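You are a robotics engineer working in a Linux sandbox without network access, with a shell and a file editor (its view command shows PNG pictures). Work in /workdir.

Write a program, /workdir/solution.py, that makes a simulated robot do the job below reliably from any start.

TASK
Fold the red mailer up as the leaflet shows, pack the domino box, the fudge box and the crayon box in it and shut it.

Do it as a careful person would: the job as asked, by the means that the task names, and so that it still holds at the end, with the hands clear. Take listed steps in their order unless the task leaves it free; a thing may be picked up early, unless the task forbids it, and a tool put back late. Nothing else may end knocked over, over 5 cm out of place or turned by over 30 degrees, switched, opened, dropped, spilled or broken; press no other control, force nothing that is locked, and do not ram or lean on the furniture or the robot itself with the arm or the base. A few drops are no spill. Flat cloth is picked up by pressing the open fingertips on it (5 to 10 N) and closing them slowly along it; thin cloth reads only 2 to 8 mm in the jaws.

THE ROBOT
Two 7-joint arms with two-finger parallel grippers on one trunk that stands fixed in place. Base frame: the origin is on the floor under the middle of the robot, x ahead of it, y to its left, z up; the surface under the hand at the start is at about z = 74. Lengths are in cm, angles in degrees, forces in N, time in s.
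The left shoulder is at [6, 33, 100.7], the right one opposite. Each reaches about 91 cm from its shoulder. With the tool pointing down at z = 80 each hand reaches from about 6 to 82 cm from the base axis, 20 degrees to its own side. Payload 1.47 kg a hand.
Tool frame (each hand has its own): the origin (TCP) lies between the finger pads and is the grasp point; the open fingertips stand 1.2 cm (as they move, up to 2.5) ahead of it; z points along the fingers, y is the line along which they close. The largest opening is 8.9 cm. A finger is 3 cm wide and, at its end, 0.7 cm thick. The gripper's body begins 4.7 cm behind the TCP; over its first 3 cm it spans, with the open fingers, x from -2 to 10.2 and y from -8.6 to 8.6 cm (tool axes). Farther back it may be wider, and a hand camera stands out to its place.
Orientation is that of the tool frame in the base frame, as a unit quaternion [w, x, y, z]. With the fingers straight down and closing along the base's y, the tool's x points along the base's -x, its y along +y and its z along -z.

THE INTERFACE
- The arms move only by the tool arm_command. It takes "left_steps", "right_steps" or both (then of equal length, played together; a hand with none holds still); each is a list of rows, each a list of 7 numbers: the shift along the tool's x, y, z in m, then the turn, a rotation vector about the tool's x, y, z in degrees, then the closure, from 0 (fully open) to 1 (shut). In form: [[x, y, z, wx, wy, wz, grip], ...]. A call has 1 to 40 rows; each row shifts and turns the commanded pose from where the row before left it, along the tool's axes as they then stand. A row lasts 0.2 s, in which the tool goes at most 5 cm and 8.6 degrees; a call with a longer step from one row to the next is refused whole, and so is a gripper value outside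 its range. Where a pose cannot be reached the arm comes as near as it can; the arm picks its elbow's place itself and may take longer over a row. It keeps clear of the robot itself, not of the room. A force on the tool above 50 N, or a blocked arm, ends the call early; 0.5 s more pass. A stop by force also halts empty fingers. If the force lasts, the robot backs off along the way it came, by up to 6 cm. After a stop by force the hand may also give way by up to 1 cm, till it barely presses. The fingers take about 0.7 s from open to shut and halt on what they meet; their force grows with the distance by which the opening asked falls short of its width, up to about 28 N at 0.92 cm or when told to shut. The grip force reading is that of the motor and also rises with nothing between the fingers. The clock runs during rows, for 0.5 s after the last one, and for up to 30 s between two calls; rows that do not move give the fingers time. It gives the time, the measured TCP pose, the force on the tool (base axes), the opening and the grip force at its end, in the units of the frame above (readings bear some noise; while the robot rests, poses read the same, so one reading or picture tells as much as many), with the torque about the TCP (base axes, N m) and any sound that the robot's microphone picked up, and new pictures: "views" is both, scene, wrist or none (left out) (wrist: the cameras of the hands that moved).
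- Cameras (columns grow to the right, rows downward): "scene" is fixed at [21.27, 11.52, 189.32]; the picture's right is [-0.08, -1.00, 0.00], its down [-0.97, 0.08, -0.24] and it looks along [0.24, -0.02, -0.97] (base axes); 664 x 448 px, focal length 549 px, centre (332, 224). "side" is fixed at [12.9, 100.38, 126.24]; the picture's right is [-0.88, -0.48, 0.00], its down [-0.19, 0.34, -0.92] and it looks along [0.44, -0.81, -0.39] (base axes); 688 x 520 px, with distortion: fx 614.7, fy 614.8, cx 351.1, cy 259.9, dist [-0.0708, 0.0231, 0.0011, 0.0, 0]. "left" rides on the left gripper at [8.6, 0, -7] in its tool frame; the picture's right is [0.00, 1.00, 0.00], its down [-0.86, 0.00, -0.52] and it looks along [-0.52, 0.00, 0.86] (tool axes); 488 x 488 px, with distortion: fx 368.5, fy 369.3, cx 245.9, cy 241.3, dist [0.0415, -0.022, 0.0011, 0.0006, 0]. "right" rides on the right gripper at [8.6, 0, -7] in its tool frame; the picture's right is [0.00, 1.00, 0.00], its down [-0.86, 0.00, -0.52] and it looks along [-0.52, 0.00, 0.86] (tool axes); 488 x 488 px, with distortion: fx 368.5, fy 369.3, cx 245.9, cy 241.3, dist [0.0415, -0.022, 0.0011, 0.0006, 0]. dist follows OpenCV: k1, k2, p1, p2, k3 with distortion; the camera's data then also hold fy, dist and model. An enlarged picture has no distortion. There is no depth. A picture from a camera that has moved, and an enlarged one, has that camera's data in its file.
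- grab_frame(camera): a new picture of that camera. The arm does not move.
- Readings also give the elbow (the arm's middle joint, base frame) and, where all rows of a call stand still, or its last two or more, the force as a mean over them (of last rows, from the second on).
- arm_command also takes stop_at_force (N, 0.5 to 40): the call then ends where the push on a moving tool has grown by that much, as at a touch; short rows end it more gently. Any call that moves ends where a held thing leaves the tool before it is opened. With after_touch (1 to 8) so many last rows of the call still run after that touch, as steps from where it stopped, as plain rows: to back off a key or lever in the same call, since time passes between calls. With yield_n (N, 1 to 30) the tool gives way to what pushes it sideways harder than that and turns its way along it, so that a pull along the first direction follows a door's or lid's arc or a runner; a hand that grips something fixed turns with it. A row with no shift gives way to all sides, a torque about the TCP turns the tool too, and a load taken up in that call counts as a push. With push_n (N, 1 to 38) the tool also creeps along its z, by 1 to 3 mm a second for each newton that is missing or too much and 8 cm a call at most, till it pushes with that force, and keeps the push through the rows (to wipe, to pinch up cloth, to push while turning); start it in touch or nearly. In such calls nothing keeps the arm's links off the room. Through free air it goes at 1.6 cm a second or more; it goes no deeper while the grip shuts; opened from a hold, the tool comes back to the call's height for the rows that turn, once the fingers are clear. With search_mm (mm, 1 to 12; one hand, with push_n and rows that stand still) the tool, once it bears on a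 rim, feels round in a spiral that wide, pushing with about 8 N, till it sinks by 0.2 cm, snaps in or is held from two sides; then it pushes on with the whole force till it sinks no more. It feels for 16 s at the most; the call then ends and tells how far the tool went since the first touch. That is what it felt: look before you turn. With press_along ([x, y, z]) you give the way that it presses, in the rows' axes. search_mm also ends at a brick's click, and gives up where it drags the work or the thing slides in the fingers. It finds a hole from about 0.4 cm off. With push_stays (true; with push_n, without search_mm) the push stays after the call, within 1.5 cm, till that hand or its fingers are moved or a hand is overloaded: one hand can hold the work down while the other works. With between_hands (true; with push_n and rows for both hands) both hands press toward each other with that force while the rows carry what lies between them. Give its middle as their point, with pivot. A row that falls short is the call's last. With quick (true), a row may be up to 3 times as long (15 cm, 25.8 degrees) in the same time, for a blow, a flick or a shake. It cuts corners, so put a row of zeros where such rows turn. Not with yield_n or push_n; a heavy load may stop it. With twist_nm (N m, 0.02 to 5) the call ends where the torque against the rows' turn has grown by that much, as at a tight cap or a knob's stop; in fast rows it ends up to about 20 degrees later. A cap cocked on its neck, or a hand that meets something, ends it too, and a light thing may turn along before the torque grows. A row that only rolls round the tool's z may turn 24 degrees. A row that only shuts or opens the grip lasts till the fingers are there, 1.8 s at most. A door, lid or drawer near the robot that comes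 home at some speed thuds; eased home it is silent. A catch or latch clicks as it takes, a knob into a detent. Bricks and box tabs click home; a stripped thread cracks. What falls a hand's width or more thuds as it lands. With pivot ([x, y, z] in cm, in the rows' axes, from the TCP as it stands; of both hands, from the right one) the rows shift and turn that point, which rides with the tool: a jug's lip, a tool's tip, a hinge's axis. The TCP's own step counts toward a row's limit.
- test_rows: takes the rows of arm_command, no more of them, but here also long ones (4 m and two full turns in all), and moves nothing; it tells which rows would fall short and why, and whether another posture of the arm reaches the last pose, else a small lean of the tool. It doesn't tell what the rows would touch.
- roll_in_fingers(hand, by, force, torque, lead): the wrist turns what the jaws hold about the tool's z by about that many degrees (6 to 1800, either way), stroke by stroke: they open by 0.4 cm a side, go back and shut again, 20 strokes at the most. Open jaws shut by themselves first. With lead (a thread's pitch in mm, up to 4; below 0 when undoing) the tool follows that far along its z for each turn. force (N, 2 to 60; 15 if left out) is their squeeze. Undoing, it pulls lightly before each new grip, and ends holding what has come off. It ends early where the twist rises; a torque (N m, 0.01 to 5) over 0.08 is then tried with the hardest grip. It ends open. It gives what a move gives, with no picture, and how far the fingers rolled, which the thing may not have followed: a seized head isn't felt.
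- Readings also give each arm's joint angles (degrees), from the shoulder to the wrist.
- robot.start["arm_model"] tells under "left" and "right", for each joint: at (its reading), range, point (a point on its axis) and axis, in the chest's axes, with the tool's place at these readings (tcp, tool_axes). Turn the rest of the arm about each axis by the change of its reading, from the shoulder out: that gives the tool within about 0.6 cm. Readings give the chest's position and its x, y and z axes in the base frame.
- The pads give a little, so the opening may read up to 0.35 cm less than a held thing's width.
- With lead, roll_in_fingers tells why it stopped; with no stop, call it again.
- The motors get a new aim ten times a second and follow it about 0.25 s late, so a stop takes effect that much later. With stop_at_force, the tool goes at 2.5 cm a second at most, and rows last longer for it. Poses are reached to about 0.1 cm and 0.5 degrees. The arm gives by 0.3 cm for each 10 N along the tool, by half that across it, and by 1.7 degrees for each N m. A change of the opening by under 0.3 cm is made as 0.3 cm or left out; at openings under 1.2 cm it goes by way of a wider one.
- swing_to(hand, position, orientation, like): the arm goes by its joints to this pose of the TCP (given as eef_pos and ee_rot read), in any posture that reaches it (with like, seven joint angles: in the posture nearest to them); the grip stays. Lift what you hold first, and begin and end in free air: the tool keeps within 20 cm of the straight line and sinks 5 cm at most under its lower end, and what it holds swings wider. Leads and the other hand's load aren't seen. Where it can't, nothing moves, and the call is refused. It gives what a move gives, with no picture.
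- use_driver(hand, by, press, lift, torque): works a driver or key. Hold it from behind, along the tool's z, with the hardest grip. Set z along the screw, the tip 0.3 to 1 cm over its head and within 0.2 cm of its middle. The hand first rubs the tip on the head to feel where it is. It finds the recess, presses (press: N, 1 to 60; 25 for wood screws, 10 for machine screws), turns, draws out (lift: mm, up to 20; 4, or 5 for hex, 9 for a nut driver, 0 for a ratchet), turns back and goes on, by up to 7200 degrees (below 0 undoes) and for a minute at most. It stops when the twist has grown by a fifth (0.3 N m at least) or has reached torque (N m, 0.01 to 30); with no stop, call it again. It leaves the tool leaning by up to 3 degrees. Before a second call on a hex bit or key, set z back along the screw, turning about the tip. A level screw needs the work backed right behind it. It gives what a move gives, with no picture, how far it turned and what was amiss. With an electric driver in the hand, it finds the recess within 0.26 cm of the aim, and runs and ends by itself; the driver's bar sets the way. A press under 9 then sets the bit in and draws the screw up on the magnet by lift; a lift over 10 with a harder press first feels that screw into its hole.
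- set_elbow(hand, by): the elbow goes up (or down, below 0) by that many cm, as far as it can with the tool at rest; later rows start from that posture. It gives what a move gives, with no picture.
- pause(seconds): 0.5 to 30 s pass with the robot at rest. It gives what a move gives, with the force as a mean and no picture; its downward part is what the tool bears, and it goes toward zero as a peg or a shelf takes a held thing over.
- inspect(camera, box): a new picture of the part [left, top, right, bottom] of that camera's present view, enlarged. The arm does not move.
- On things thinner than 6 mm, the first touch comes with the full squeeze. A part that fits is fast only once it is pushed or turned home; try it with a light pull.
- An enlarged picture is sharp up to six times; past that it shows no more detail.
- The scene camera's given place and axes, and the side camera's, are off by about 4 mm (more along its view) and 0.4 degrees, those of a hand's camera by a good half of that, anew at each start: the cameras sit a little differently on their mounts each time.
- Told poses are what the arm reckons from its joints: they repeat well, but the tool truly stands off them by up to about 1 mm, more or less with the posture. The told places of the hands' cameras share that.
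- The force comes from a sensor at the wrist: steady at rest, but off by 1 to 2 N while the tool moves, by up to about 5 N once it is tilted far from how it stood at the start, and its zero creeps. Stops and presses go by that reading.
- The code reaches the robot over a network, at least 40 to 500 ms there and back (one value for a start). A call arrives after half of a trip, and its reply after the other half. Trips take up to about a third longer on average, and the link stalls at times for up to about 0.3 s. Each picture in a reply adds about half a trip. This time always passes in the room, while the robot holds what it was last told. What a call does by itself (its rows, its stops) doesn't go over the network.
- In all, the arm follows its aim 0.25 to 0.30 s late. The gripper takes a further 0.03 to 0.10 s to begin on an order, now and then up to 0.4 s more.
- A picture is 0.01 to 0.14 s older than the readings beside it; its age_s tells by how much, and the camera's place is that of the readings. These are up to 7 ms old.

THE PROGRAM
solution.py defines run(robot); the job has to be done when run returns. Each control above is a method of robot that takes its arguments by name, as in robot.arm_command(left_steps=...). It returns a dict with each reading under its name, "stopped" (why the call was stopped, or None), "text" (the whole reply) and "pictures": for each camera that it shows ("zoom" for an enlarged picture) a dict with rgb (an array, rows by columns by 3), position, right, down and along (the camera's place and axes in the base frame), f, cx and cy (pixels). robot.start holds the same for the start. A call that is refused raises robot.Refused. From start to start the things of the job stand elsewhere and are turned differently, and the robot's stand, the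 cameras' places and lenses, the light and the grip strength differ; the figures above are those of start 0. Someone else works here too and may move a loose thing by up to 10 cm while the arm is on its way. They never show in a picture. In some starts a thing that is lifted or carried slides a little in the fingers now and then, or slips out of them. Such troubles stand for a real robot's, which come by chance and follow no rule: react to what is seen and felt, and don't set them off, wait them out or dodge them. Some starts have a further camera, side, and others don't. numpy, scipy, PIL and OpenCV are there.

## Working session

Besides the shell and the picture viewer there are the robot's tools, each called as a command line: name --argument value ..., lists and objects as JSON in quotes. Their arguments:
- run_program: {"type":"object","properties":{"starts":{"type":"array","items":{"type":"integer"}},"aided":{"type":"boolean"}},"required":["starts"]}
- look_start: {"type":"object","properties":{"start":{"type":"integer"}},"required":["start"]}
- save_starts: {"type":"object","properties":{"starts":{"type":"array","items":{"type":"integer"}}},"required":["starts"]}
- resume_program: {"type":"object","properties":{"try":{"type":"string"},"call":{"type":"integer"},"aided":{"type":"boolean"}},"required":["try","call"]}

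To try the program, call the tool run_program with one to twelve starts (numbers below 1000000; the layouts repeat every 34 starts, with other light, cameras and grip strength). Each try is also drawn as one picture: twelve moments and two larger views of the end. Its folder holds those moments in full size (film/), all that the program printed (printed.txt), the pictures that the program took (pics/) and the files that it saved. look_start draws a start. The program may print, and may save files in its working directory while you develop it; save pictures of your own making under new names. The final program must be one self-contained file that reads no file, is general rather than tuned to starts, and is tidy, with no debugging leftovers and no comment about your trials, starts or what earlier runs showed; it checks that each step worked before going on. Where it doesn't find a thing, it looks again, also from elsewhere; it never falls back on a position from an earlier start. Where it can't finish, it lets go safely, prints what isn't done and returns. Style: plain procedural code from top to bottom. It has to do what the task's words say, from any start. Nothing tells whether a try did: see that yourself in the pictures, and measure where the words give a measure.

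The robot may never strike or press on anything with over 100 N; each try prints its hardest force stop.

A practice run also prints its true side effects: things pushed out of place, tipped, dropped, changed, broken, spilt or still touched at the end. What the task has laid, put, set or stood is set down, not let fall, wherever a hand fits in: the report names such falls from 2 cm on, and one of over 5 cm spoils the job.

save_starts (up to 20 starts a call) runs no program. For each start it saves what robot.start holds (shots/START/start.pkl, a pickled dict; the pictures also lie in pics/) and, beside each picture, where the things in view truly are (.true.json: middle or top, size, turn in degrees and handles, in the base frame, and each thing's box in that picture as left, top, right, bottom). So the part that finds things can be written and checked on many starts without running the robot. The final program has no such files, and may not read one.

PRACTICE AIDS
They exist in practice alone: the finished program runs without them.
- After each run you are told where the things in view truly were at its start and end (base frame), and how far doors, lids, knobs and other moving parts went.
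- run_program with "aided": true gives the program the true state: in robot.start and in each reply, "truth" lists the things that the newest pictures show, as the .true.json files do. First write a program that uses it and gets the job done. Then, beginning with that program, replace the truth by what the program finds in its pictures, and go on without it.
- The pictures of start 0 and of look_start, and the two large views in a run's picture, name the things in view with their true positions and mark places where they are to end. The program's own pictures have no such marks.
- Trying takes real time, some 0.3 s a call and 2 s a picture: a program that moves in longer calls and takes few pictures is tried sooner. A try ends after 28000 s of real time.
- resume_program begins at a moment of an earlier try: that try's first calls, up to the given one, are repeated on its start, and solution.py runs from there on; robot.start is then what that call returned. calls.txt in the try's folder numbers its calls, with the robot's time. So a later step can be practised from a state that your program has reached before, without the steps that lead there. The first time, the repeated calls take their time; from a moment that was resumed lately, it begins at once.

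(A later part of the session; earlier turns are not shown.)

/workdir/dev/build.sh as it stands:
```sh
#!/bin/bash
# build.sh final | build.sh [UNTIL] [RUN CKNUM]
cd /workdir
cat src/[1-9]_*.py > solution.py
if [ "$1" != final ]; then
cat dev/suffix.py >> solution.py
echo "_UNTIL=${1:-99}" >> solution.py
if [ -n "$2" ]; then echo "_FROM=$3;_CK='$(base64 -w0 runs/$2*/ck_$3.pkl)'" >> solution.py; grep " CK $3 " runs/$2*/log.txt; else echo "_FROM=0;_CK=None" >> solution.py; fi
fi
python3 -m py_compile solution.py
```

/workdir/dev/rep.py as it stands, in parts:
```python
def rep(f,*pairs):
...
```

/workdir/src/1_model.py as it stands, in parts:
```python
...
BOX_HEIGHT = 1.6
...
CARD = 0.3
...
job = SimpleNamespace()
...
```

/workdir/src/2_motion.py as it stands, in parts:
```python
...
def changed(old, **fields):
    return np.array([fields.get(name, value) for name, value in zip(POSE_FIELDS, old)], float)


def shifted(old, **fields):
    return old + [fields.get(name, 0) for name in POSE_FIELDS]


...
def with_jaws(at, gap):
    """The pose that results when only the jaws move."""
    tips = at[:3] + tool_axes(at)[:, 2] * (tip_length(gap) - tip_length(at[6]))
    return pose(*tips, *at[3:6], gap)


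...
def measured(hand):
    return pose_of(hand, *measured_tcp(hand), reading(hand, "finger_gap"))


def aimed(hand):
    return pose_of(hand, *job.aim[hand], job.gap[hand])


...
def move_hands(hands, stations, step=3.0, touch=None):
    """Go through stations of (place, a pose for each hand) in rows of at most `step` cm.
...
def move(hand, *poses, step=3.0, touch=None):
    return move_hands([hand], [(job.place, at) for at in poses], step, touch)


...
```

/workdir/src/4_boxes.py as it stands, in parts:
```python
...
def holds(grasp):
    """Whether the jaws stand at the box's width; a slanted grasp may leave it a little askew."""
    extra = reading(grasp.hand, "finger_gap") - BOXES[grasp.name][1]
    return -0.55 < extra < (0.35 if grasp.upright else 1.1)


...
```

```bash
cd /workdir; cat dev/rep.py; python3 - <<'E'
import sys; sys.path.insert(0,'dev')
from rep import rep
rep(4,'''    move(hand, changed(aimed(hand), z=max(aimed(hand)[2], grasp.grip[2] + 2.3)), step=1)
    if holds(grasp):
        move_hands([hand], [(place, aimed(hand))], step=2)
    if holds(grasp):
        move(hand, with_jaws(grasp.grip, job.gap[hand]), step=0.4, touch=6)
''','''    resting = with_jaws(grasp.grip, job.gap[hand])
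    carried = shifted(resting, z=2.5)
    move(hand, changed(aimed(hand), z=carried[2]), step=1)
    if holds(grasp):
        move_hands([hand], [(place, carried)], step=2)
    if holds(grasp):
        move(hand, resting, step=0.4, touch=6)
''')
rep(7,'''    rest = grasp.grip[2] + CARD + layer * BOX_HEIGHT
    deepest = max(rest, 2.3)  # there the fingers' linkage meets the walls
''','''    rest = grasp.grip[2] + CARD + layer * BOX_HEIGHT
''','''        move(hand, *way_in[1:], changed(above, z=deepest + 1.5), step=2.5)
        if holds(grasp):
            move(hand, changed(above, z=rest - 0.6), step=0.3, touch=5)
        if holds(grasp) and measured(hand)[2] < deepest + 0.8:
''','''        move(hand, *way_in[1:], changed(above, z=rest + 3), step=2.5)
        if holds(grasp):
            move(hand, changed(above, z=rest - 0.6), step=0.3, touch=5)
        if holds(grasp) and measured(hand)[2] < rest + 2.6:
''')
E
cat src/5_blank.py src/6_fold.py
```

```text
def rep(f,*pairs):
    import glob
    f=glob.glob('/workdir/src/%d_*'%f)[0] if isinstance(f,int) else f
    s=open(f).read()
    for a,b in zip(pairs[::2],pairs[1::2]):
        if isinstance(a,tuple):
            i=s.index(a[0]);j=s.index(a[1],i);s=s[:i]+b+s[j:]
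        else:
            assert a in s,a
            s=s.replace(a,b)
    open(f,'w').write(s)
# ---------------------------------------------------------------- laying the blank ready

def plan_route(view):
    """The blank's way to the table's edge, turning where there is room, and where to fold it."""
    points = map_points()
    blocked = np.float32((view.clearance < 2.5)
                         | (points[..., 0] < max(ROBOT_STAND_X, view.edge - MOST_OVERHANG)))

    def nearest_free(shape, wish):
        cost = np.linalg.norm(points - wish, axis=-1) + 1e4 * mean_under(blocked, shape)
        return points.reshape(-1, 2)[cost.argmin()]

    work_place = np.append(nearest_free(stencil(BLANK, FACING, 30), BEST_WORK_PLACE), FACING)
    start = np.append(job.mailer[:2], wrapped(job.mailer[2], FACING))
    middle = np.array([0.0, 5.0])
    yaws = np.linspace(start[2], FACING, int(abs(start[2] - FACING) / 4) + 2)
    swept = np.max([stencil([panel - middle for panel in BLANK], yaw, 26) for yaw in yaws], axis=0)
    centre = nearest_free(swept, np.clip(to_base(middle, start), (0, -10), (52, 10)))
    turn = [np.append(centre - to_base(middle, (0, 0, yaw)), yaw) for yaw in yaws]
    end = (view.edge + HALF_DEPTH + FRONT_HEIGHT - OVERHANG, work_place[1], FACING)
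    route = np.vstack([np.linspace(start, turn[0], 8), turn, np.linspace(turn[-1], end, 8)])
    return route, work_place


def in_corner(end, gap, lean):
    """A finger that skims the table in the corner between a side flap and the ear at this end.

    Open jaws push best, with the outer finger's pad, while the inner one stays above the card.
    """
    x, z = (12.85 - gap / 2, (gap / 2 + 0.3) * sin(lean)) if gap else (13.4, -0.4 * sin(lean))
    return pose(x, 6.95 * end, 0.11 + z, lean, roll=0, gap=gap)


def plan_stroke(route):
    """The part of the route that one hold can cover, and the two fingers' poses for it.

    The fingers stand in opposite corners. Those corners are alike after half a turn, which
    serves while the blank points away from the robot.
    """
    to_go = route[:, 2] - FACING
    if abs(to_go[0]) > 94:
        route = route[np.abs(to_go) > 84] - [0, 0, 180 * np.sign(to_go[0])]
    diagonal = -1 if route[:, 2].mean() > FACING else 1
    fingers = []
    for hand in SIDE:
        options = [in_corner(diagonal * hand, *jaws) for jaws in ((5, 5), (8.5, 3), (0, -20))]
        options = [at for at in options if all(
            spare_reach(hand, shifted(at, x=1.2, y=1.2 * diagonal * hand, z=6), place) > 1
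            for place in route)]
        require(options, "the mailer is out of reach")
        fingers.append(options[0])
    return route, fingers


def slide_blank(route):
    """Push the blank along the route with two fingers. Tells whether they got to its end."""
    stroke, fingers = plan_stroke(route)
    trim = np.zeros(2)

    def cage(place, out=0.0, up=0.0):
        return (place, *(shifted(at, x=out, y=out * np.sign(at[1]), z=up + extra)
                         for at, extra in zip(fingers, trim.clip(-0.18, 0.18))))

    def too_high_by():
        return np.array([measured(hand)[2] - at[2] for hand, at in zip(SIDE, fingers)])

    job.place = stroke[0]
    for hand, at in zip(SIDE, cage(job.place, 1.2, 6)[1:]):
        travel(hand, at)
    if not is_still_at(route[0]):
        return False
    move_hands(SIDE, [cage(job.place, 1.2, 0.7)], step=1.5)
    trim -= too_high_by() - 0.7
    move_hands(SIDE, [cage(job.place, 1.2)], step=0.1)
    if not is_still_at(route[0]):
        return False
    move_hands(SIDE, [cage(job.place)], step=0.4)
    for stretch in np.array_split(stroke, 5):
        trim -= 0.5 * too_high_by()
        move_hands(SIDE, [cage(place) for place in stretch], step=0.9)
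    move_hands(SIDE, [cage(job.place, 0.6, 0.1), cage(job.place, 1.2, 6)], step=1.5)
    return len(stroke) == len(route)


def under_front(angle, depth=1.4):
    """Open jaws with the front wall's edge, raised to this angle, lying on the lower finger."""
    tilt = min(37, 90 - angle)
    y = -HALF_DEPTH - FRONT_HEIGHT * cos(angle) - CARD / 2 * sin(angle)
    z = CARD / 2 + FRONT_HEIGHT * sin(angle) - CARD / 2 * cos(angle)
    return pose(3.5, y + depth * sin(tilt) + 3 * cos(tilt),
                z - depth * cos(tilt) + 3 * sin(tilt), pitch=-tilt, gap=6)


def lay_blank_ready():
    """Make room, then pin the flat blank at the table's edge with its front wall overhanging."""
    require(any(calibrate_scene_camera() for _ in range(3)), "the cameras disagree on the mailer")
    for _ in range(14):
        view = survey(list(BOXES))
        view.boxes.update(search_with_hands([name for name in BOXES if name not in view.boxes]))
        route, job.work_place = plan_route(view)
        swept = distance_from(sum(drawn(BLANK, place) for place in route)) < 2
        busy = np.float32(swept) + work_area(job.work_place)
        in_the_way = [name for name, place in view.boxes.items()
                      if (drawn([box_outline(name)], place) * busy).any()]
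        if in_the_way:
            put_aside(in_the_way, view, busy)
        elif slide_blank(route):
            travel(LEFT, shifted(under_front(0), x=10, y=-2, z=9),
                   shifted(under_front(0), y=-1.6, z=6))
            hold_down(RIGHT, pose(3, -1, 0, lean=40, roll=0), 0.7)
            if track_mailer() and np.all(np.abs(job.place - route[-1]) < (0.5, 2, 3)):
                return
    raise RuntimeError("the blank doesn't get to the table's edge")


# ---------------------------------------------------------------- folding
# A crease springs back by half of its largest fold, so each one is folded well past its angle.

def follow_mailer(*creases):
    require(track_mailer(*creases) or track_mailer(*creases), "the mailer isn't as it should be")


def on_front(angle, gap=0, floor_tilt=0):
    """The jaws round the foot of the front wall; the floor may be tilted about its back edge."""
    y = HALF_DEPTH - 2 * HALF_DEPTH * cos(floor_tilt) - 2 * cos(angle)
    z = CARD / 2 + 2 * HALF_DEPTH * sin(floor_tilt) + 2 * sin(angle)
    return pose(3.5, y, z, pitch=angle - 90, gap=gap)


def raise_front():
    """Scoop the overhanging front wall up, grip it and take the blank to the work place."""
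    move(LEFT, shifted(under_front(0), y=-1.6, z=-0.2), shifted(under_front(0), z=-0.2), step=1)
    move(LEFT, *map(under_front, range(5, 61, 5)), step=0.6)
    move(LEFT, under_front(60, depth=5.2), on_front(60, gap=3), on_front(60), step=0.7)
    pinch(LEFT, "front wall", bear_down=-0.15)
    nudge(RIGHT, z=2.5)
    move_hands(SIDE, [(job.work_place, *map(aimed, SIDE))], step=1)
    job.folds["front"] = 60
    follow_mailer()


def behind_lid(angle, x=3.5):
    """The closed fingers against the back of the lid, which levers the back wall to this angle."""
    off = 3.1 * max(0, cos(angle)) + 1.6 * sin(angle) + 0.5 * max(0, -cos(angle))
    return pose(x, HALF_DEPTH + 20 * cos(angle) + off * sin(angle),
                CARD / 2 + 20 * sin(angle) - off * cos(angle), lean=55, roll=0)


def raise_back():
    """Start the back crease by tilting the floor, overfold the front wall, then the back wall."""
    tilted = [on_front(60 + 0.7 * tilt, floor_tilt=tilt) for tilt in range(0, 66, 5)]
    hold_down(RIGHT, pose(4, 7, 0, lean=45, pitch=10, roll=0), 0.5)
    move(LEFT, *tilted, *tilted[:5:-1], step=0.8)
    move(RIGHT, shifted(aimed(RIGHT), z=2), pose(22, 15, 10, lean=45, pitch=10, roll=0))
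    move(LEFT, *tilted[5::-1], step=1)
    move(LEFT, *map(on_front, [*range(65, 136, 5), 135, 135, *range(130, 84, -5)]))
    job.folds.update(front=85, back=22)
    job.springy = {"back": LOOSE}
    follow_mailer()
    require(job.folds["back"] > 13, "the back wall stays flat")

    hold_down(RIGHT, pose(15, 0, 0, lean=40, roll=0), 0.7)
    move(LEFT, on_front(80))
    let_go(LEFT, 2.5)
    travel(LEFT, pose(16, 0, 16, lean=30, roll=45), shifted(behind_lid(14, x=16), y=1, z=8))
    move(LEFT, behind_lid(14, x=10), behind_lid(14), step=2)
    move(LEFT, *map(behind_lid, range(16, 143, 2)), step=1.5)
    move(LEFT, *map(behind_lid, range(140, 47, -4)), step=1.5)
    travel(LEFT, behind_lid(48, x=18), pose(20, 0, 18, lean=45, gap=6))
    job.folds.update(front=65, back=60)
    follow_mailer("front")
    require(job.folds["back"] > 45, "the back wall doesn't stay up")


def fold_ears(hand):
    """Push the front and the back ear of one side round, nearly flat against their walls."""
    front = [pose(x, y, 4, lean=30) for x, y in (
        (12.8, -7.8), (12.8, -6), (12.2, -4.2), (10.8, -2.3), (9, -1.4), (7.2, -1.8), (5.8, -2.9),
        (5.5, -3.7))]
    travel(hand, pose(18, -8, 12, lean=30), front[0])
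    move(hand, *front, step=0.7)
    move(hand, *front[:3:-1], pose(12, -2, 4, lean=30), step=0.5)

    # The back ear is pushed at its foot, or it would drag the back wall past upright.
    upright = job.folds["back"] > 80
    back = [pose(x, y, z, 65, pitch) for x, y, z, pitch in (
        (12.2, 8.4, 2.2, 12), (12.1, 6, 2.2, 12), (11.5, 4.2, 2.2, 12), (10.1, 2.3, 2.4, 4),
        (8.3, 1.6, 3, 0), (6.5, 1.8, 3, 0),
        (5.1, 2.9, 3, 0) if upright else (4.8, 3, 2.3, 0),
        (4.8, 3.8, 3, 0) if upright else (4.2, 4.1, 2, 0))]
    travel(hand, pose(18, 0, 6, lean=65), pose(17, 8.4, 4, lean=65))
    move(hand, *back, step=0.7)
    move(hand, pose(5, 2.9, 2.5, lean=65), back[5], back[4], pose(13, 2, 4, lean=65), step=0.5)
    move(hand, pose(20, 0, 10, lean=55))
    job.folds.update({f"{SIDE[hand]} front ear": 88, f"{SIDE[hand]} back ear": 87})


def stand_walls():
    """Fold all four ears; the right hand keeps both walls upright by the two ears on its side."""
    hold = pose(2.2, -5.32, 5, lean=45, pitch=-2, gap=1.5)
    move(LEFT, pose(7, -6.5, 11, lean=45, gap=6), changed(hold, y=-6.5, gap=6))
    move(LEFT, hold, step=0.3)
    pinch(LEFT, "front wall")
    nudge(RIGHT, step=3, z=8)
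    job.folds["front"] = 88
    follow_mailer()
    fold_ears(RIGHT)

    follow_mailer()
    astride = pose(8, 0.6, 3.2, pitch=-32, roll=180, gap=3)
    travel(RIGHT, pose(14, -3, 14, lean=20, pitch=-15), pose(11, -3, 14, 0, -25, 180, 3),
           drawn_back(astride, 7))
    move(RIGHT, astride, step=1)
    require(move(RIGHT, changed(astride, z=1.3), step=0.15, touch=5),
            "the palm doesn't come to rest on the front wall")
    nudge(RIGHT, z=-0.3)
    let_go(LEFT)
    travel(LEFT, pose(20, 0, 18, lean=45), behind_lid(40, x=18), behind_lid(40))
    move(LEFT, *map(behind_lid, range(44, 89, 2)))
    pinch(RIGHT, "ears", bear_down=0.1)
    move(LEFT, behind_lid(80), behind_lid(80, x=18))
    travel(LEFT, pose(22, 0, 16, lean=45))
    job.folds["back"] = 88
    follow_mailer()
    require(job.folds["back"] > 73, "the back wall doesn't stay upright")
    job.folds["back"], job.springy = 89, {"back": HELD}
    fold_ears(LEFT)


def start_side_crease(holder):
    """Tip the held mailer over the far side flap's crease, so that the flap stays raised."""
    rest = aimed(holder)
    crease = np.array([-HALF_WIDTH, 0, CARD / 2])
    arc = []
    for angle in range(0, 46, 5):
        turn = Rotation.from_euler("y", -angle, degrees=True).as_matrix()
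        arc.append(pose(*(crease + turn @ (rest[:3] + (0, 0, 0.3) - crease)),
                        *tool_angles(turn @ tool_axes(rest), rest[5]), rest[6]))
    move(holder, *arc)
    move(holder, *arc[::-1], rest)


def close_side(hand):
    """Raise a side flap, roll it over the ears and push its tab home in the floor."""
    def steep(x, z, gap, y=0.3, roll=180):
        return pose(x, y, z, pitch=-14, roll=roll, gap=gap)

    def beside_flap(angle):
        roll, gap = np.interp(angle, (30, 75), (150, 180)), np.interp(angle, (30, 75), (0, 4.5))
        half = 1.5 * sin(roll) - (gap / 2 + 1.35) * cos(roll)
        z = max(min(2.4, 15 * sin(job.folds[outer]) - 1.8), 15 * sin(angle) - 2.35)
        return steep(HALF_WIDTH + 15 * cos(angle) + half, z, gap, roll=roll)

    def inner_finger_at(x, z, gap):
        return steep(x + 0.6 + gap / 2, z, gap)

    def astride(z, gap):
        return steep(min(8, 8.9 - gap / 2), z, gap, y=0.8)

    outer = f"{SIDE[hand]} outer"
    job.folds[outer] = 18
    track_mailer(outer)
    require(job.folds[outer] > 9, f"the {SIDE[hand]} flap stays flat")
    travel(hand, changed(beside_flap(0), x=27, z=10), changed(beside_flap(0), x=27))
    move(hand, *map(beside_flap, range(15, 91, 5)))
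    move(hand, *(inner_finger_at(HALF_WIDTH - 4.8 * sin(angle) + 0.15 * cos(angle),
                                 7.8 + 4.8 * cos(angle) + 0.15 * sin(angle), 4.5 + angle / 90)
                 for angle in range(10, 91, 10)))
    move(hand, inner_finger_at(3.6, 6, 5.2), inner_finger_at(4, 4.2, 4.5), astride(2.6, 3.8),
         step=0.5)
    clicks = job.clicks
    for _ in range(3):
        move(hand, astride(1.7, 3.8), step=0.5)
        move(hand, astride(0.5, 3.8), step=0.15)  # the palm creases the wall's top
        move(hand, astride(2.7, 3.8), astride(2.7, 2.6), step=0.4)
        for _ in range(5):
            if set_jaws(hand, 0) < 1.15:
                break
            set_jaws(hand, 2.6)
        move(hand, astride(2.7, 1.3))
        if job.clicks == clicks:
            move(hand, astride(3.7, 1.3))
            move(hand, astride(3.7, 0.5))
            move(hand, astride(1.7, 0.5), step=0.15, touch=25)
            move(hand, astride(measured(hand)[2], 0.5))
        set_jaws(hand, 3)
        if job.clicks > clicks:
            break
    let_go(hand)
    move(hand, steep(7.65, 10, 0, y=0), steep(7.65, 8.5, 0, y=0))
    move(hand, steep(7.65, 7.25, 0, y=0), step=0.15)
    move(hand, steep(7.65, 10, 0, y=0))
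    require(job.clicks > clicks, f"the {SIDE[hand]} wall's tab doesn't click home")
    job.folds.update({f"{SIDE[hand]} {panel}": 90 for panel in ("outer", "top", "inner")})


def close_left_side():
    travel(LEFT, pose(38, -2, 18, lean=15, pitch=-14, roll=130))
    start_side_crease(RIGHT)
    close_side(LEFT)


def close_right_side():
    hold = pose(8, 0.3, 3.6, pitch=-14, roll=180, gap=4)
    move(LEFT, changed(hold, z=10))
    move(LEFT, hold, step=1.5)
    pinch(LEFT, "left wall")
    let_go(RIGHT)
    travel(RIGHT, pose(18, -2, 16, 0, -14, 180), pose(38, -2, 18, lean=15, pitch=-14, roll=130))
    start_side_crease(LEFT)
    set_jaws(LEFT, 1.8)
    nudge(LEFT, z=0.3)
    pinch(LEFT, "left wall")
    close_side(RIGHT)


def fold_wing(hand):
    """Turn a wing in with one finger, then squeeze it flat against the upright lid."""
    def finger_at(x, y, gap):
        return pose(x, y + gap / 2, 11.2, lean=65, gap=gap)

    turn = [finger_at(7.75 + 4.6 * cos(angle), HALF_DEPTH - 4.6 * sin(angle) + 0.75 * cos(angle), 5)
            for angle in range(0, 91, 15)]
    squeeze = [finger_at(7.75 + 4.6 * cos(angle), HALF_DEPTH - 4.6 * sin(angle),
                         0.9 + 4.6 * sin(angle)) for angle in range(100, 161, 15)]
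    travel(hand, pose(20, -2, 14, *aimed(hand)[3:]), pose(22, 0, 14, lean=45, gap=5))
    track_mailer()
    travel(hand, finger_at(18, 8, 5), finger_at(12.3, 8, 5))
    move(hand, *turn, *squeeze, step=0.6)
    move(hand, changed(squeeze[-1], y=5, gap=0), step=0.2)
    require(set_jaws(hand, 0) > 0.5, f"the fingers missed the {SIDE[hand]} wing")
    move(hand, *squeeze[::-1], turn[-1], step=0.4)
    move(hand, changed(turn[-1], x=18))
    job.folds[f"{SIDE[hand]} wing"] = 90


def fold_wings():
    fold_wing(RIGHT)
    let_go(LEFT)
    travel(LEFT, changed(aimed(LEFT), x=20, z=14))
    follow_mailer()
    hold = pose(2.9, -5.2, 4.1, roll=-90, gap=4)
    travel(RIGHT, pose(16, -8, 16, gap=4), changed(hold, x=16, y=-8, z=16),
           changed(hold, y=-7, z=13), changed(hold, z=9.5))
    move(RIGHT, hold, step=1.5)
    pinch(RIGHT, "front wall")
    fold_wing(LEFT)


def crease_tuck():
    """Grip the tuck flap and bend the lid back under it, which also opens the way for packing."""
    def on_tuck(share, along=3.4, gap=0):
        lid, flap = -85 * share, 20 * share
        return pose(3, HALF_DEPTH - LID_LENGTH * sin(lid) - along * sin(flap),
                    LID_HINGE_Z + LID_LENGTH * cos(lid) + along * cos(flap), 25, -flap, 90, gap)

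    travel(LEFT, pose(16, 5, 28, lean=25, gap=5), on_tuck(0, along=10, gap=5))
    move(LEFT, on_tuck(0, gap=5), step=1.5)
    pinch(LEFT, "tuck flap", bear_down=-0.2)
    move(LEFT, *map(on_tuck, np.linspace(0, 1, 18)), step=1)
    move(LEFT, *map(on_tuck, np.linspace(1, 0.6, 8)), step=1)
    let_go(LEFT, 4)
    travel(LEFT, pose(26, 5, 28, gap=4))
    let_go(RIGHT)
    travel(RIGHT, pose(24, -6, 18, roll=-90, gap=3))
    job.folds.update(front=89.5, back=89.5, lid=-41, tuck=51)
    job.springy = {"lid": LOOSE, "tuck": LOOSE}
    park(LEFT, RIGHT)
    follow_mailer()
    require(job.folds["lid"] < -20, "the lid doesn't stay back")
    job.mailer = job.place
```

```bash
cd /workdir; cat src/3_vision.py
```

```text
# ---------------------------------------------------------------- seeing

def project(picture, points):
    """Pixel positions of base frame points."""
    rays = points - np.array(picture["position"])
    depth = np.maximum(rays @ picture["along"], 1e-3)
    x, y = rays @ picture["right"] / depth, rays @ picture["down"] / depth
    if picture.get("dist") is not None:
        k1, k2, p1, p2, k3 = picture["dist"]
        x, y = np.clip(x, -1, 1), np.clip(y, -1, 1)
        r2 = x * x + y * y
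        radial = 1 + r2 * (k1 + r2 * (k2 + r2 * k3))
        x, y = (x * radial + 2 * p1 * x * y + p2 * (r2 + 2 * x * x),
                y * radial + 2 * p2 * x * y + p1 * (r2 + 2 * y * y))
    return np.stack([picture["cx"] + picture["f"] * x - 0.5,
                     picture["cy"] + picture.get("fy", picture["f"]) * y - 0.5], axis=-1)


def pixel_size_at(picture, place):
    return (np.append(place[:2], TABLE_Z) - picture["position"]) @ picture["along"] / picture["f"]


def corrected(picture):
    """The scene camera's picture with its mounting error taken out."""
    seen, true = job.calibration
    axes = {name: yaw_matrix(true[2] - seen[2]) @ picture[name]
            for name in ("right", "down", "along")}
    return dict(picture, position=to_base(from_base(picture["position"], seen), true), **axes)


def scene_picture(around=None, radius=30):
    """The scene camera's whole view, or the part around a place, enlarged."""
    if around is None:
        job.scene = job.robot.grab_frame(camera="scene")["pictures"]["scene"]
        return corrected(job.scene)
    ring = [(radius * cos(angle), 6 + radius * sin(angle)) for angle in range(0, 360, 30)]
    pixels = project(job.scene, to_base(prism(ring, 0, 10), around))
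    size = job.scene["rgb"].shape[1::-1]
    box = np.clip([pixels.min(axis=0), pixels.max(axis=0)], 0, size).astype(int).ravel().tolist()
    return corrected(job.robot.inspect(camera="scene", box=box)["pictures"]["zoom"])


def hand_picture(hand):
    return job.robot.grab_frame(camera=SIDE[hand])["pictures"][SIDE[hand]]


def colour_masks(picture):
    """Sort the pixels by their colour relative to the table's wood, which cancels the light."""
    rgb = cv2.GaussianBlur(picture["rgb"].astype(np.float32), (0, 0), 0.9) + 4
    warm, gold = np.log(rgb[..., 0] / rgb[..., 1]), np.log(rgb[..., 1] / rgb[..., 2])
    wood = (warm > 0.05) & (warm < 0.42) & (gold > 0.14) & (gold < 0.6) & (rgb[..., 1] > 60)
    require(wood.sum() > 500, "the table is not in view")
    warm, gold = warm - np.median(warm[wood]), gold - np.median(gold[wood])
    wood_near = cv2.blur(np.float32(wood), (121, 121))
    light = rgb[..., 1] * (wood_near + 0.01) / (cv2.blur(rgb[..., 1] * wood, (121, 121))
                                                + 0.01 * np.median(rgb[..., 1][wood]))
    glare = (light > 1.22) & (rgb[..., 1] > 205)
    table = ((warm > -0.12) & (warm < 0.18) & (gold > -0.14) & (gold < 0.28)
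             & (warm + gold > -0.21) & (light > 0.35) & ~glare)
    red = (warm > 0.27) & (gold < 0.15)
    contrast = cv2.morphologyEx(np.log(rgb + 16), cv2.MORPH_GRADIENT, np.ones((3, 3), np.uint8))
    return {"table": table, "red": red, "glare": glare, "edges": contrast.max(axis=2) > 0.14,
            "green": (warm < -0.33) & (gold > -0.36),
            "blue": (gold < -0.55) & (warm < -0.3),
            "yellow": (gold > 0.28) & (warm < 0.2),
            "other": ~table & ~red & (light > 0.55)}


def map_cells(points):
    """Row and column indices of the table map for base frame points."""
    cells = np.rint((points - MAP_CORNER) * MAP_SCALE).astype(int)
    return tuple(np.clip(cells[..., i], 0, MAP_SHAPE[i] - 1) for i in range(2))


def map_points():
    return np.moveaxis(np.indices(MAP_SHAPE), 0, -1) / MAP_SCALE + MAP_CORNER


def from_above(picture, masks, height=0.0):
    """The picture's masks as maps of the table."""
    points = np.dstack([map_points(), np.full(MAP_SHAPE, TABLE_Z + height)])
    pixels = project(picture, points).clip(-9, 9999).astype(np.float32)
    return {name: cv2.remap(mask.astype(np.float32), pixels, None, cv2.INTER_LINEAR)
            for name, mask in masks.items()}


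def drawn(polygons, place, shape=MAP_SHAPE, corner=MAP_CORNER):
    """A map that is 1 where the polygons lie when their frame is at this place."""
    image = np.zeros(shape, np.float32)
    for polygon in polygons:
        cells = (to_base(polygon, place) - corner)[:, ::-1] * MAP_SCALE
        cv2.fillPoly(image, [np.rint(cells * 16).astype(np.int32)], 1, shift=4)
    return image


def stencil(polygons, yaw, radius):
    return drawn(polygons, (0, 0, yaw), (2 * radius * MAP_SCALE + 1,) * 2, -radius)


def mean_under(image, kernel):
    return cv2.filter2D(image, -1, kernel / kernel.sum(), borderType=cv2.BORDER_CONSTANT)


def distance_from(mask):
    return cv2.distanceTransform(np.uint8(mask < 0.5), cv2.DIST_L2, 5) / MAP_SCALE


def best_place(scores, yaws):
    index, row, column = np.unravel_index(np.argmax(scores), np.shape(scores))
    return scores[index][row, column], np.append(map_points()[row, column], yaws[index])


def outline_pixels(thing, table):
    """Points OUTLINE_MARGIN outside the mask's outline, where that is bare table."""
    smooth = cv2.GaussianBlur(thing.astype(np.float32), (0, 0), 1.5)
    contours = cv2.findContours(np.uint8(smooth > 0.5), cv2.RETR_LIST, cv2.CHAIN_APPROX_NONE)[0]
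    points = np.vstack([c[::3, 0] for c in contours if len(c) > 40] + [np.zeros((0, 2), int)])
    outward = -np.stack(np.gradient(smooth)[::-1], axis=-1)[points[:, 1], points[:, 0]]
    outward /= np.linalg.norm(outward, axis=1, keepdims=True) + 1e-9
    keep = np.ones(len(points), bool)
    for distance, mask in ((-3, thing), (4, table), (7, table)):
        probe = np.rint(points + distance * outward).astype(int)
        probe = probe.clip(0, np.subtract(thing.shape[::-1], 1))
        keep &= mask[probe[:, 1], probe[:, 0]]
    return (points + (OUTLINE_MARGIN + 0.5) * outward)[keep]


def outside_by(picture, pixels, solids):
    """How far each pixel lies outside the joint silhouette of some convex solids, in pixels."""
    distances = []
    for solid in solids:
        corners = project(picture, solid)
        hull = corners[cv2.convexHull(corners.astype(np.float32), returnPoints=False)[:, 0]]
        edges = np.roll(hull, -1, axis=0) - hull
        normals = edges[:, ::-1] * [1, -1] / (np.linalg.norm(edges, axis=1, keepdims=True) + 1e-9)
        normals = np.vstack([normals, np.eye(2), -np.eye(2)]).T
        distances.append((pixels @ normals - (hull @ normals).max(axis=0)).max(axis=1))
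    return np.min(distances, axis=0)


def fit_outline(picture, pixels, solids_at, guess, leeway):
    """Adjust a model's values until its silhouette runs along the outline pixels.

    Returns the values, the length of outline that agrees with them and its share of the whole.
    """
    values = guess = np.array(guess, float)
    if len(pixels) < 10:
        return values, 0.0, 0.0
    pixel_size = pixel_size_at(picture, guess)

    def misfit(trial):
        off = outside_by(picture, pixels, solids_at(trial)) - OUTLINE_MARGIN
        return np.append(off * pixel_size, 0.3 * (trial - guess) / leeway)

    for tolerance in (0.8, 0.25, 0.1):
        values = least_squares(misfit, values, loss="cauchy", f_scale=tolerance, x_scale=leeway,
                               bounds=(guess - leeway, guess + leeway), ftol=1e-3, max_nfev=15).x
    agrees = np.abs(misfit(values)[:len(pixels)]) < 0.35
    return values, agrees.sum() * 3 * pixel_size, agrees.mean()


def card_mask(masks, pixel_size):
    """The mailer's red faces together with its cut edges, which are brown and full of contrast."""
    red = cv2.morphologyEx(np.uint8(masks["red"]), cv2.MORPH_OPEN, np.ones((3, 3), np.uint8))
    beside = cv2.distanceTransform(1 - red, cv2.DIST_L2, 5) * pixel_size < 0.7
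    card = cv2.morphologyEx(red | (beside & masks["edges"]), cv2.MORPH_CLOSE,
                            cv2.getStructuringElement(cv2.MORPH_ELLIPSE, (5, 5)))
    return (red > 0) | (cv2.distanceTransform(card, cv2.DIST_L2, 5) > 2.3)


def fit_mailer(picture, guess, *creases):
    """The mailer's place and its folds, with the springy ones measured; None if it isn't there."""
    creases = {**job.springy, **dict.fromkeys(creases, LOOSE)}

    def folds_of(values):
        return {**job.folds, **dict(zip(creases, values[3:]))}

    def solids_at(values):
        return mailer_solids(values[:3], folds_of(values))

    masks = colour_masks(picture)
    pixels = outline_pixels(card_mask(masks, pixel_size_at(picture, guess)), masks["table"])
    start = np.array([*guess, *(job.folds[name] for name in creases)])
    leeway = np.array([5, 5, 20, *creases.values()])
    best = fit_outline(picture, pixels, solids_at, start, leeway)
    for change in itertools.product(np.diag(leeway)[3:], (-0.3, 0.3)):
        if best[2] < 0.93:
            trial = fit_outline(picture, pixels, solids_at, start + np.multiply(*change), leeway)
            best = max(best, trial, key=lambda fit: fit[1])
    fitted, length, share = best
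    if length < 15 or share < 0.6:
        return None
    return SimpleNamespace(place=fitted[:3], folds=folds_of(fitted), share=share)


def track_mailer(*creases):
    """Bring job.place and job.folds up to date; tell whether the mailer looks as it should."""
    seen = fit_mailer(scene_picture(job.place, 25), job.place, *creases)
    if seen:
        job.place, job.folds = seen.place, seen.folds
    return bool(seen)


def is_still_at(place):
    seen = fit_mailer(scene_picture(place), place)
    return seen and np.all(np.abs(seen.place - place) < (0.4, 0.4, 1.5))


def find_mailer(picture):
    """Look for the mailer where it was folded, then search the whole table for its shape."""
    fits = [fit_mailer(scene_picture(job.mailer, 25), job.mailer)] if job.folds else []
    maps = from_above(picture, colour_masks(picture), FRONT_HEIGHT if job.folds else 0)
    plan = [cv2.convexHull(solid[:, :2].astype(np.float32))[:, 0]
            for solid in mailer_solids((0, 0, 0), job.folds)]
    yaws = FACING + (np.arange(-42, 43, 6) if job.folds else np.arange(-180, 180, 6))
    scores = np.array([mean_under(maps["red"] - maps["table"], stencil(plan, yaw, 30))
                       for yaw in yaws])
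    while len(fits) < 5 and not any(seen and seen.share > 0.85 for seen in fits):
        guess = best_place(scores, yaws)[1]
        fits.append(fit_mailer(scene_picture(guess), guess))
        scores[np.abs(wrapped(yaws - guess[2])) < 20] -= 1
    best = max(filter(None, fits), key=lambda seen: seen.share, default=None)
    return best and best.place


def find_boxes(picture, names):
    """The places of those of the named boxes that lie on the table in this picture."""
    masks = colour_masks(picture)
    maps = from_above(picture, masks, BOX_HEIGHT / 2)
    yaws = np.arange(0, 180, 10)
    scores = {}
    for name in names:
        colour = maps[BOXES[name][2]]
        rivals = sum(maps[box[2]] for box in BOXES.values()) - colour
        pale = np.maximum(colour, np.maximum(0.75 * maps["glare"], 0.6 * maps["other"]) - rivals)
        ground = (maps["table"] + maps["red"] + rivals).clip(0, 1)
        scores[name] = []
        for yaw in yaws:
            inner, edge, outer = (stencil([box_outline(name, margin)], yaw, 9)
                                  for margin in (-0.4, 0.4, 1.6))
            alone = mean_under(ground, outer - edge) * (mean_under(maps["table"], outer - edge) > 0.25)
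            outlined = (mean_under(maps["edges"], edge - inner)
                        * (1 - mean_under(maps["red"] + rivals, inner)))
            washed_out = np.maximum(mean_under(pale, inner), 0.75 * outlined) * alone ** 2
            scores[name].append(np.maximum(mean_under(colour, inner), washed_out) * alone)
    found = {}
    vacant = 1 - drawn([rectangle(-9.5, 9.5, -6.5, 15)], job.mailer) * bool(job.folds)
    while scores:
        best = {name: best_place(np.array(score) * vacant, yaws) for name, score in scores.items()}
        name = max(best, key=lambda candidate: best[candidate][0])
        score, guess = best[name]
        del scores[name]
        if score > 0.42:
            vacant *= 1 - drawn([box_outline(name, 1.5)], guess)
            found[name] = guess
    pixels = outline_pixels(~masks["table"] & ~masks["red"], masks["table"])
    return {name: fit_box(picture, pixels, name, guess) for name, guess in found.items()}


def fit_box(picture, pixels, name, guess):
    def solids_at(place):
        return [to_base(prism(box_outline(name), 0, BOX_HEIGHT), place)]

    surround = to_base(prism(box_outline(name, 1), 0, BOX_HEIGHT), guess)
    near = pixels[outside_by(picture, pixels, [surround]) < OUTLINE_MARGIN]
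    place, length, _ = fit_outline(picture, near, solids_at, guess, np.array([3, 3, 27]))
    return place if length > 12 else guess


def find_table_edge(table):
    """The x of the table's near edge, from the columns of the map where it can be seen."""
    solid = cv2.morphologyEx(table, cv2.MORPH_OPEN, np.ones((8, 4), np.uint8)) > 0.5
    solid &= np.abs(map_points()[..., 1]) < 45
    starts = np.sort(solid.argmax(axis=0)[solid.any(axis=0)]) / MAP_SCALE + MAP_CORNER[0]
    alike = np.abs(starts[:, None] - starts) < 1.1
    straight = np.flatnonzero(alike.sum(axis=1) > 15 * MAP_SCALE)
    require(len(straight), "the table's edge is not in view")
    return starts[straight][starts[straight] < starts[straight[0]] + 2.1].mean() - 0.5 / MAP_SCALE


def search_with_hands(names):
    """Look for boxes with the hands' cameras, from high above the table."""
    found = {}
    for hand, side, ahead in itertools.product(SIDE, (45, 20), (35, 52)):
        if len(found) < len(names):
            swing(hand, pose(side, 0, 36, pitch=-15, roll=180 if side < 30 else 140),
                  (ahead, 0, FACING), UPRIGHT_ELBOW)
            found = {**find_boxes(hand_picture(hand), names), **found}
            park(hand)
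    return found


def survey(names):
    """Park the hands and look over the table for the mailer, the named boxes and free room."""
    park(LEFT, RIGHT)
    for _ in range(3):
        picture = scene_picture()
        mailer = find_mailer(picture)
        if mailer is not None:
            break
    require(mailer is not None, "the mailer can't be found")
    job.mailer = mailer
    boxes = find_boxes(picture, names)
    table = from_above(picture, colour_masks(picture))["table"]
    edge = find_table_edge(table)
    flat = drawn(BLANK, mailer) * (not job.folds) + sum(drawn([box_outline(name)], place)
                                                        for name, place in boxes.items())
    unknown = np.uint8((table < 0.5) & (distance_from(flat) > 1.2))
    unknown = cv2.morphologyEx(unknown, cv2.MORPH_OPEN, np.ones((7, 7), np.uint8))
    return SimpleNamespace(
        boxes=boxes, edge=edge, room=distance_from(unknown),
        clearance=distance_from(unknown * (map_points()[..., 0] > edge + 30)))


def calibrate_scene_camera():
    """Compare the scene camera's view of the flat blank with that of a hand's camera.

    The hand looks from two opposite sides, so that its own camera's error cancels.
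    """
    job.calibration = job.place, job.place
    survey([])
    middle = to_base(np.array([0, 3]), job.mailer)
    hand = LEFT if middle[1] > 0 else RIGHT
    job.place = np.array([min(middle[0], 50), middle[1], FACING])
    places = []
    for ahead, roll in ((4, 0), (-4, 180)):
        travel(hand, pose(0, ahead, 24, roll=roll))
        seen = fit_mailer(hand_picture(hand), job.mailer)
        places += [seen.place] if seen else []
    park(hand)
    if len(places) < 2 or np.ptp(places, axis=0).max() > 1.5 or not is_still_at(job.mailer):
        return False
    job.calibration = job.mailer, np.mean(places, axis=0)
    return True
```

```bash
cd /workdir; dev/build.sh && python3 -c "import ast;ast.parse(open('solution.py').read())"
```

```text
(no output)
```

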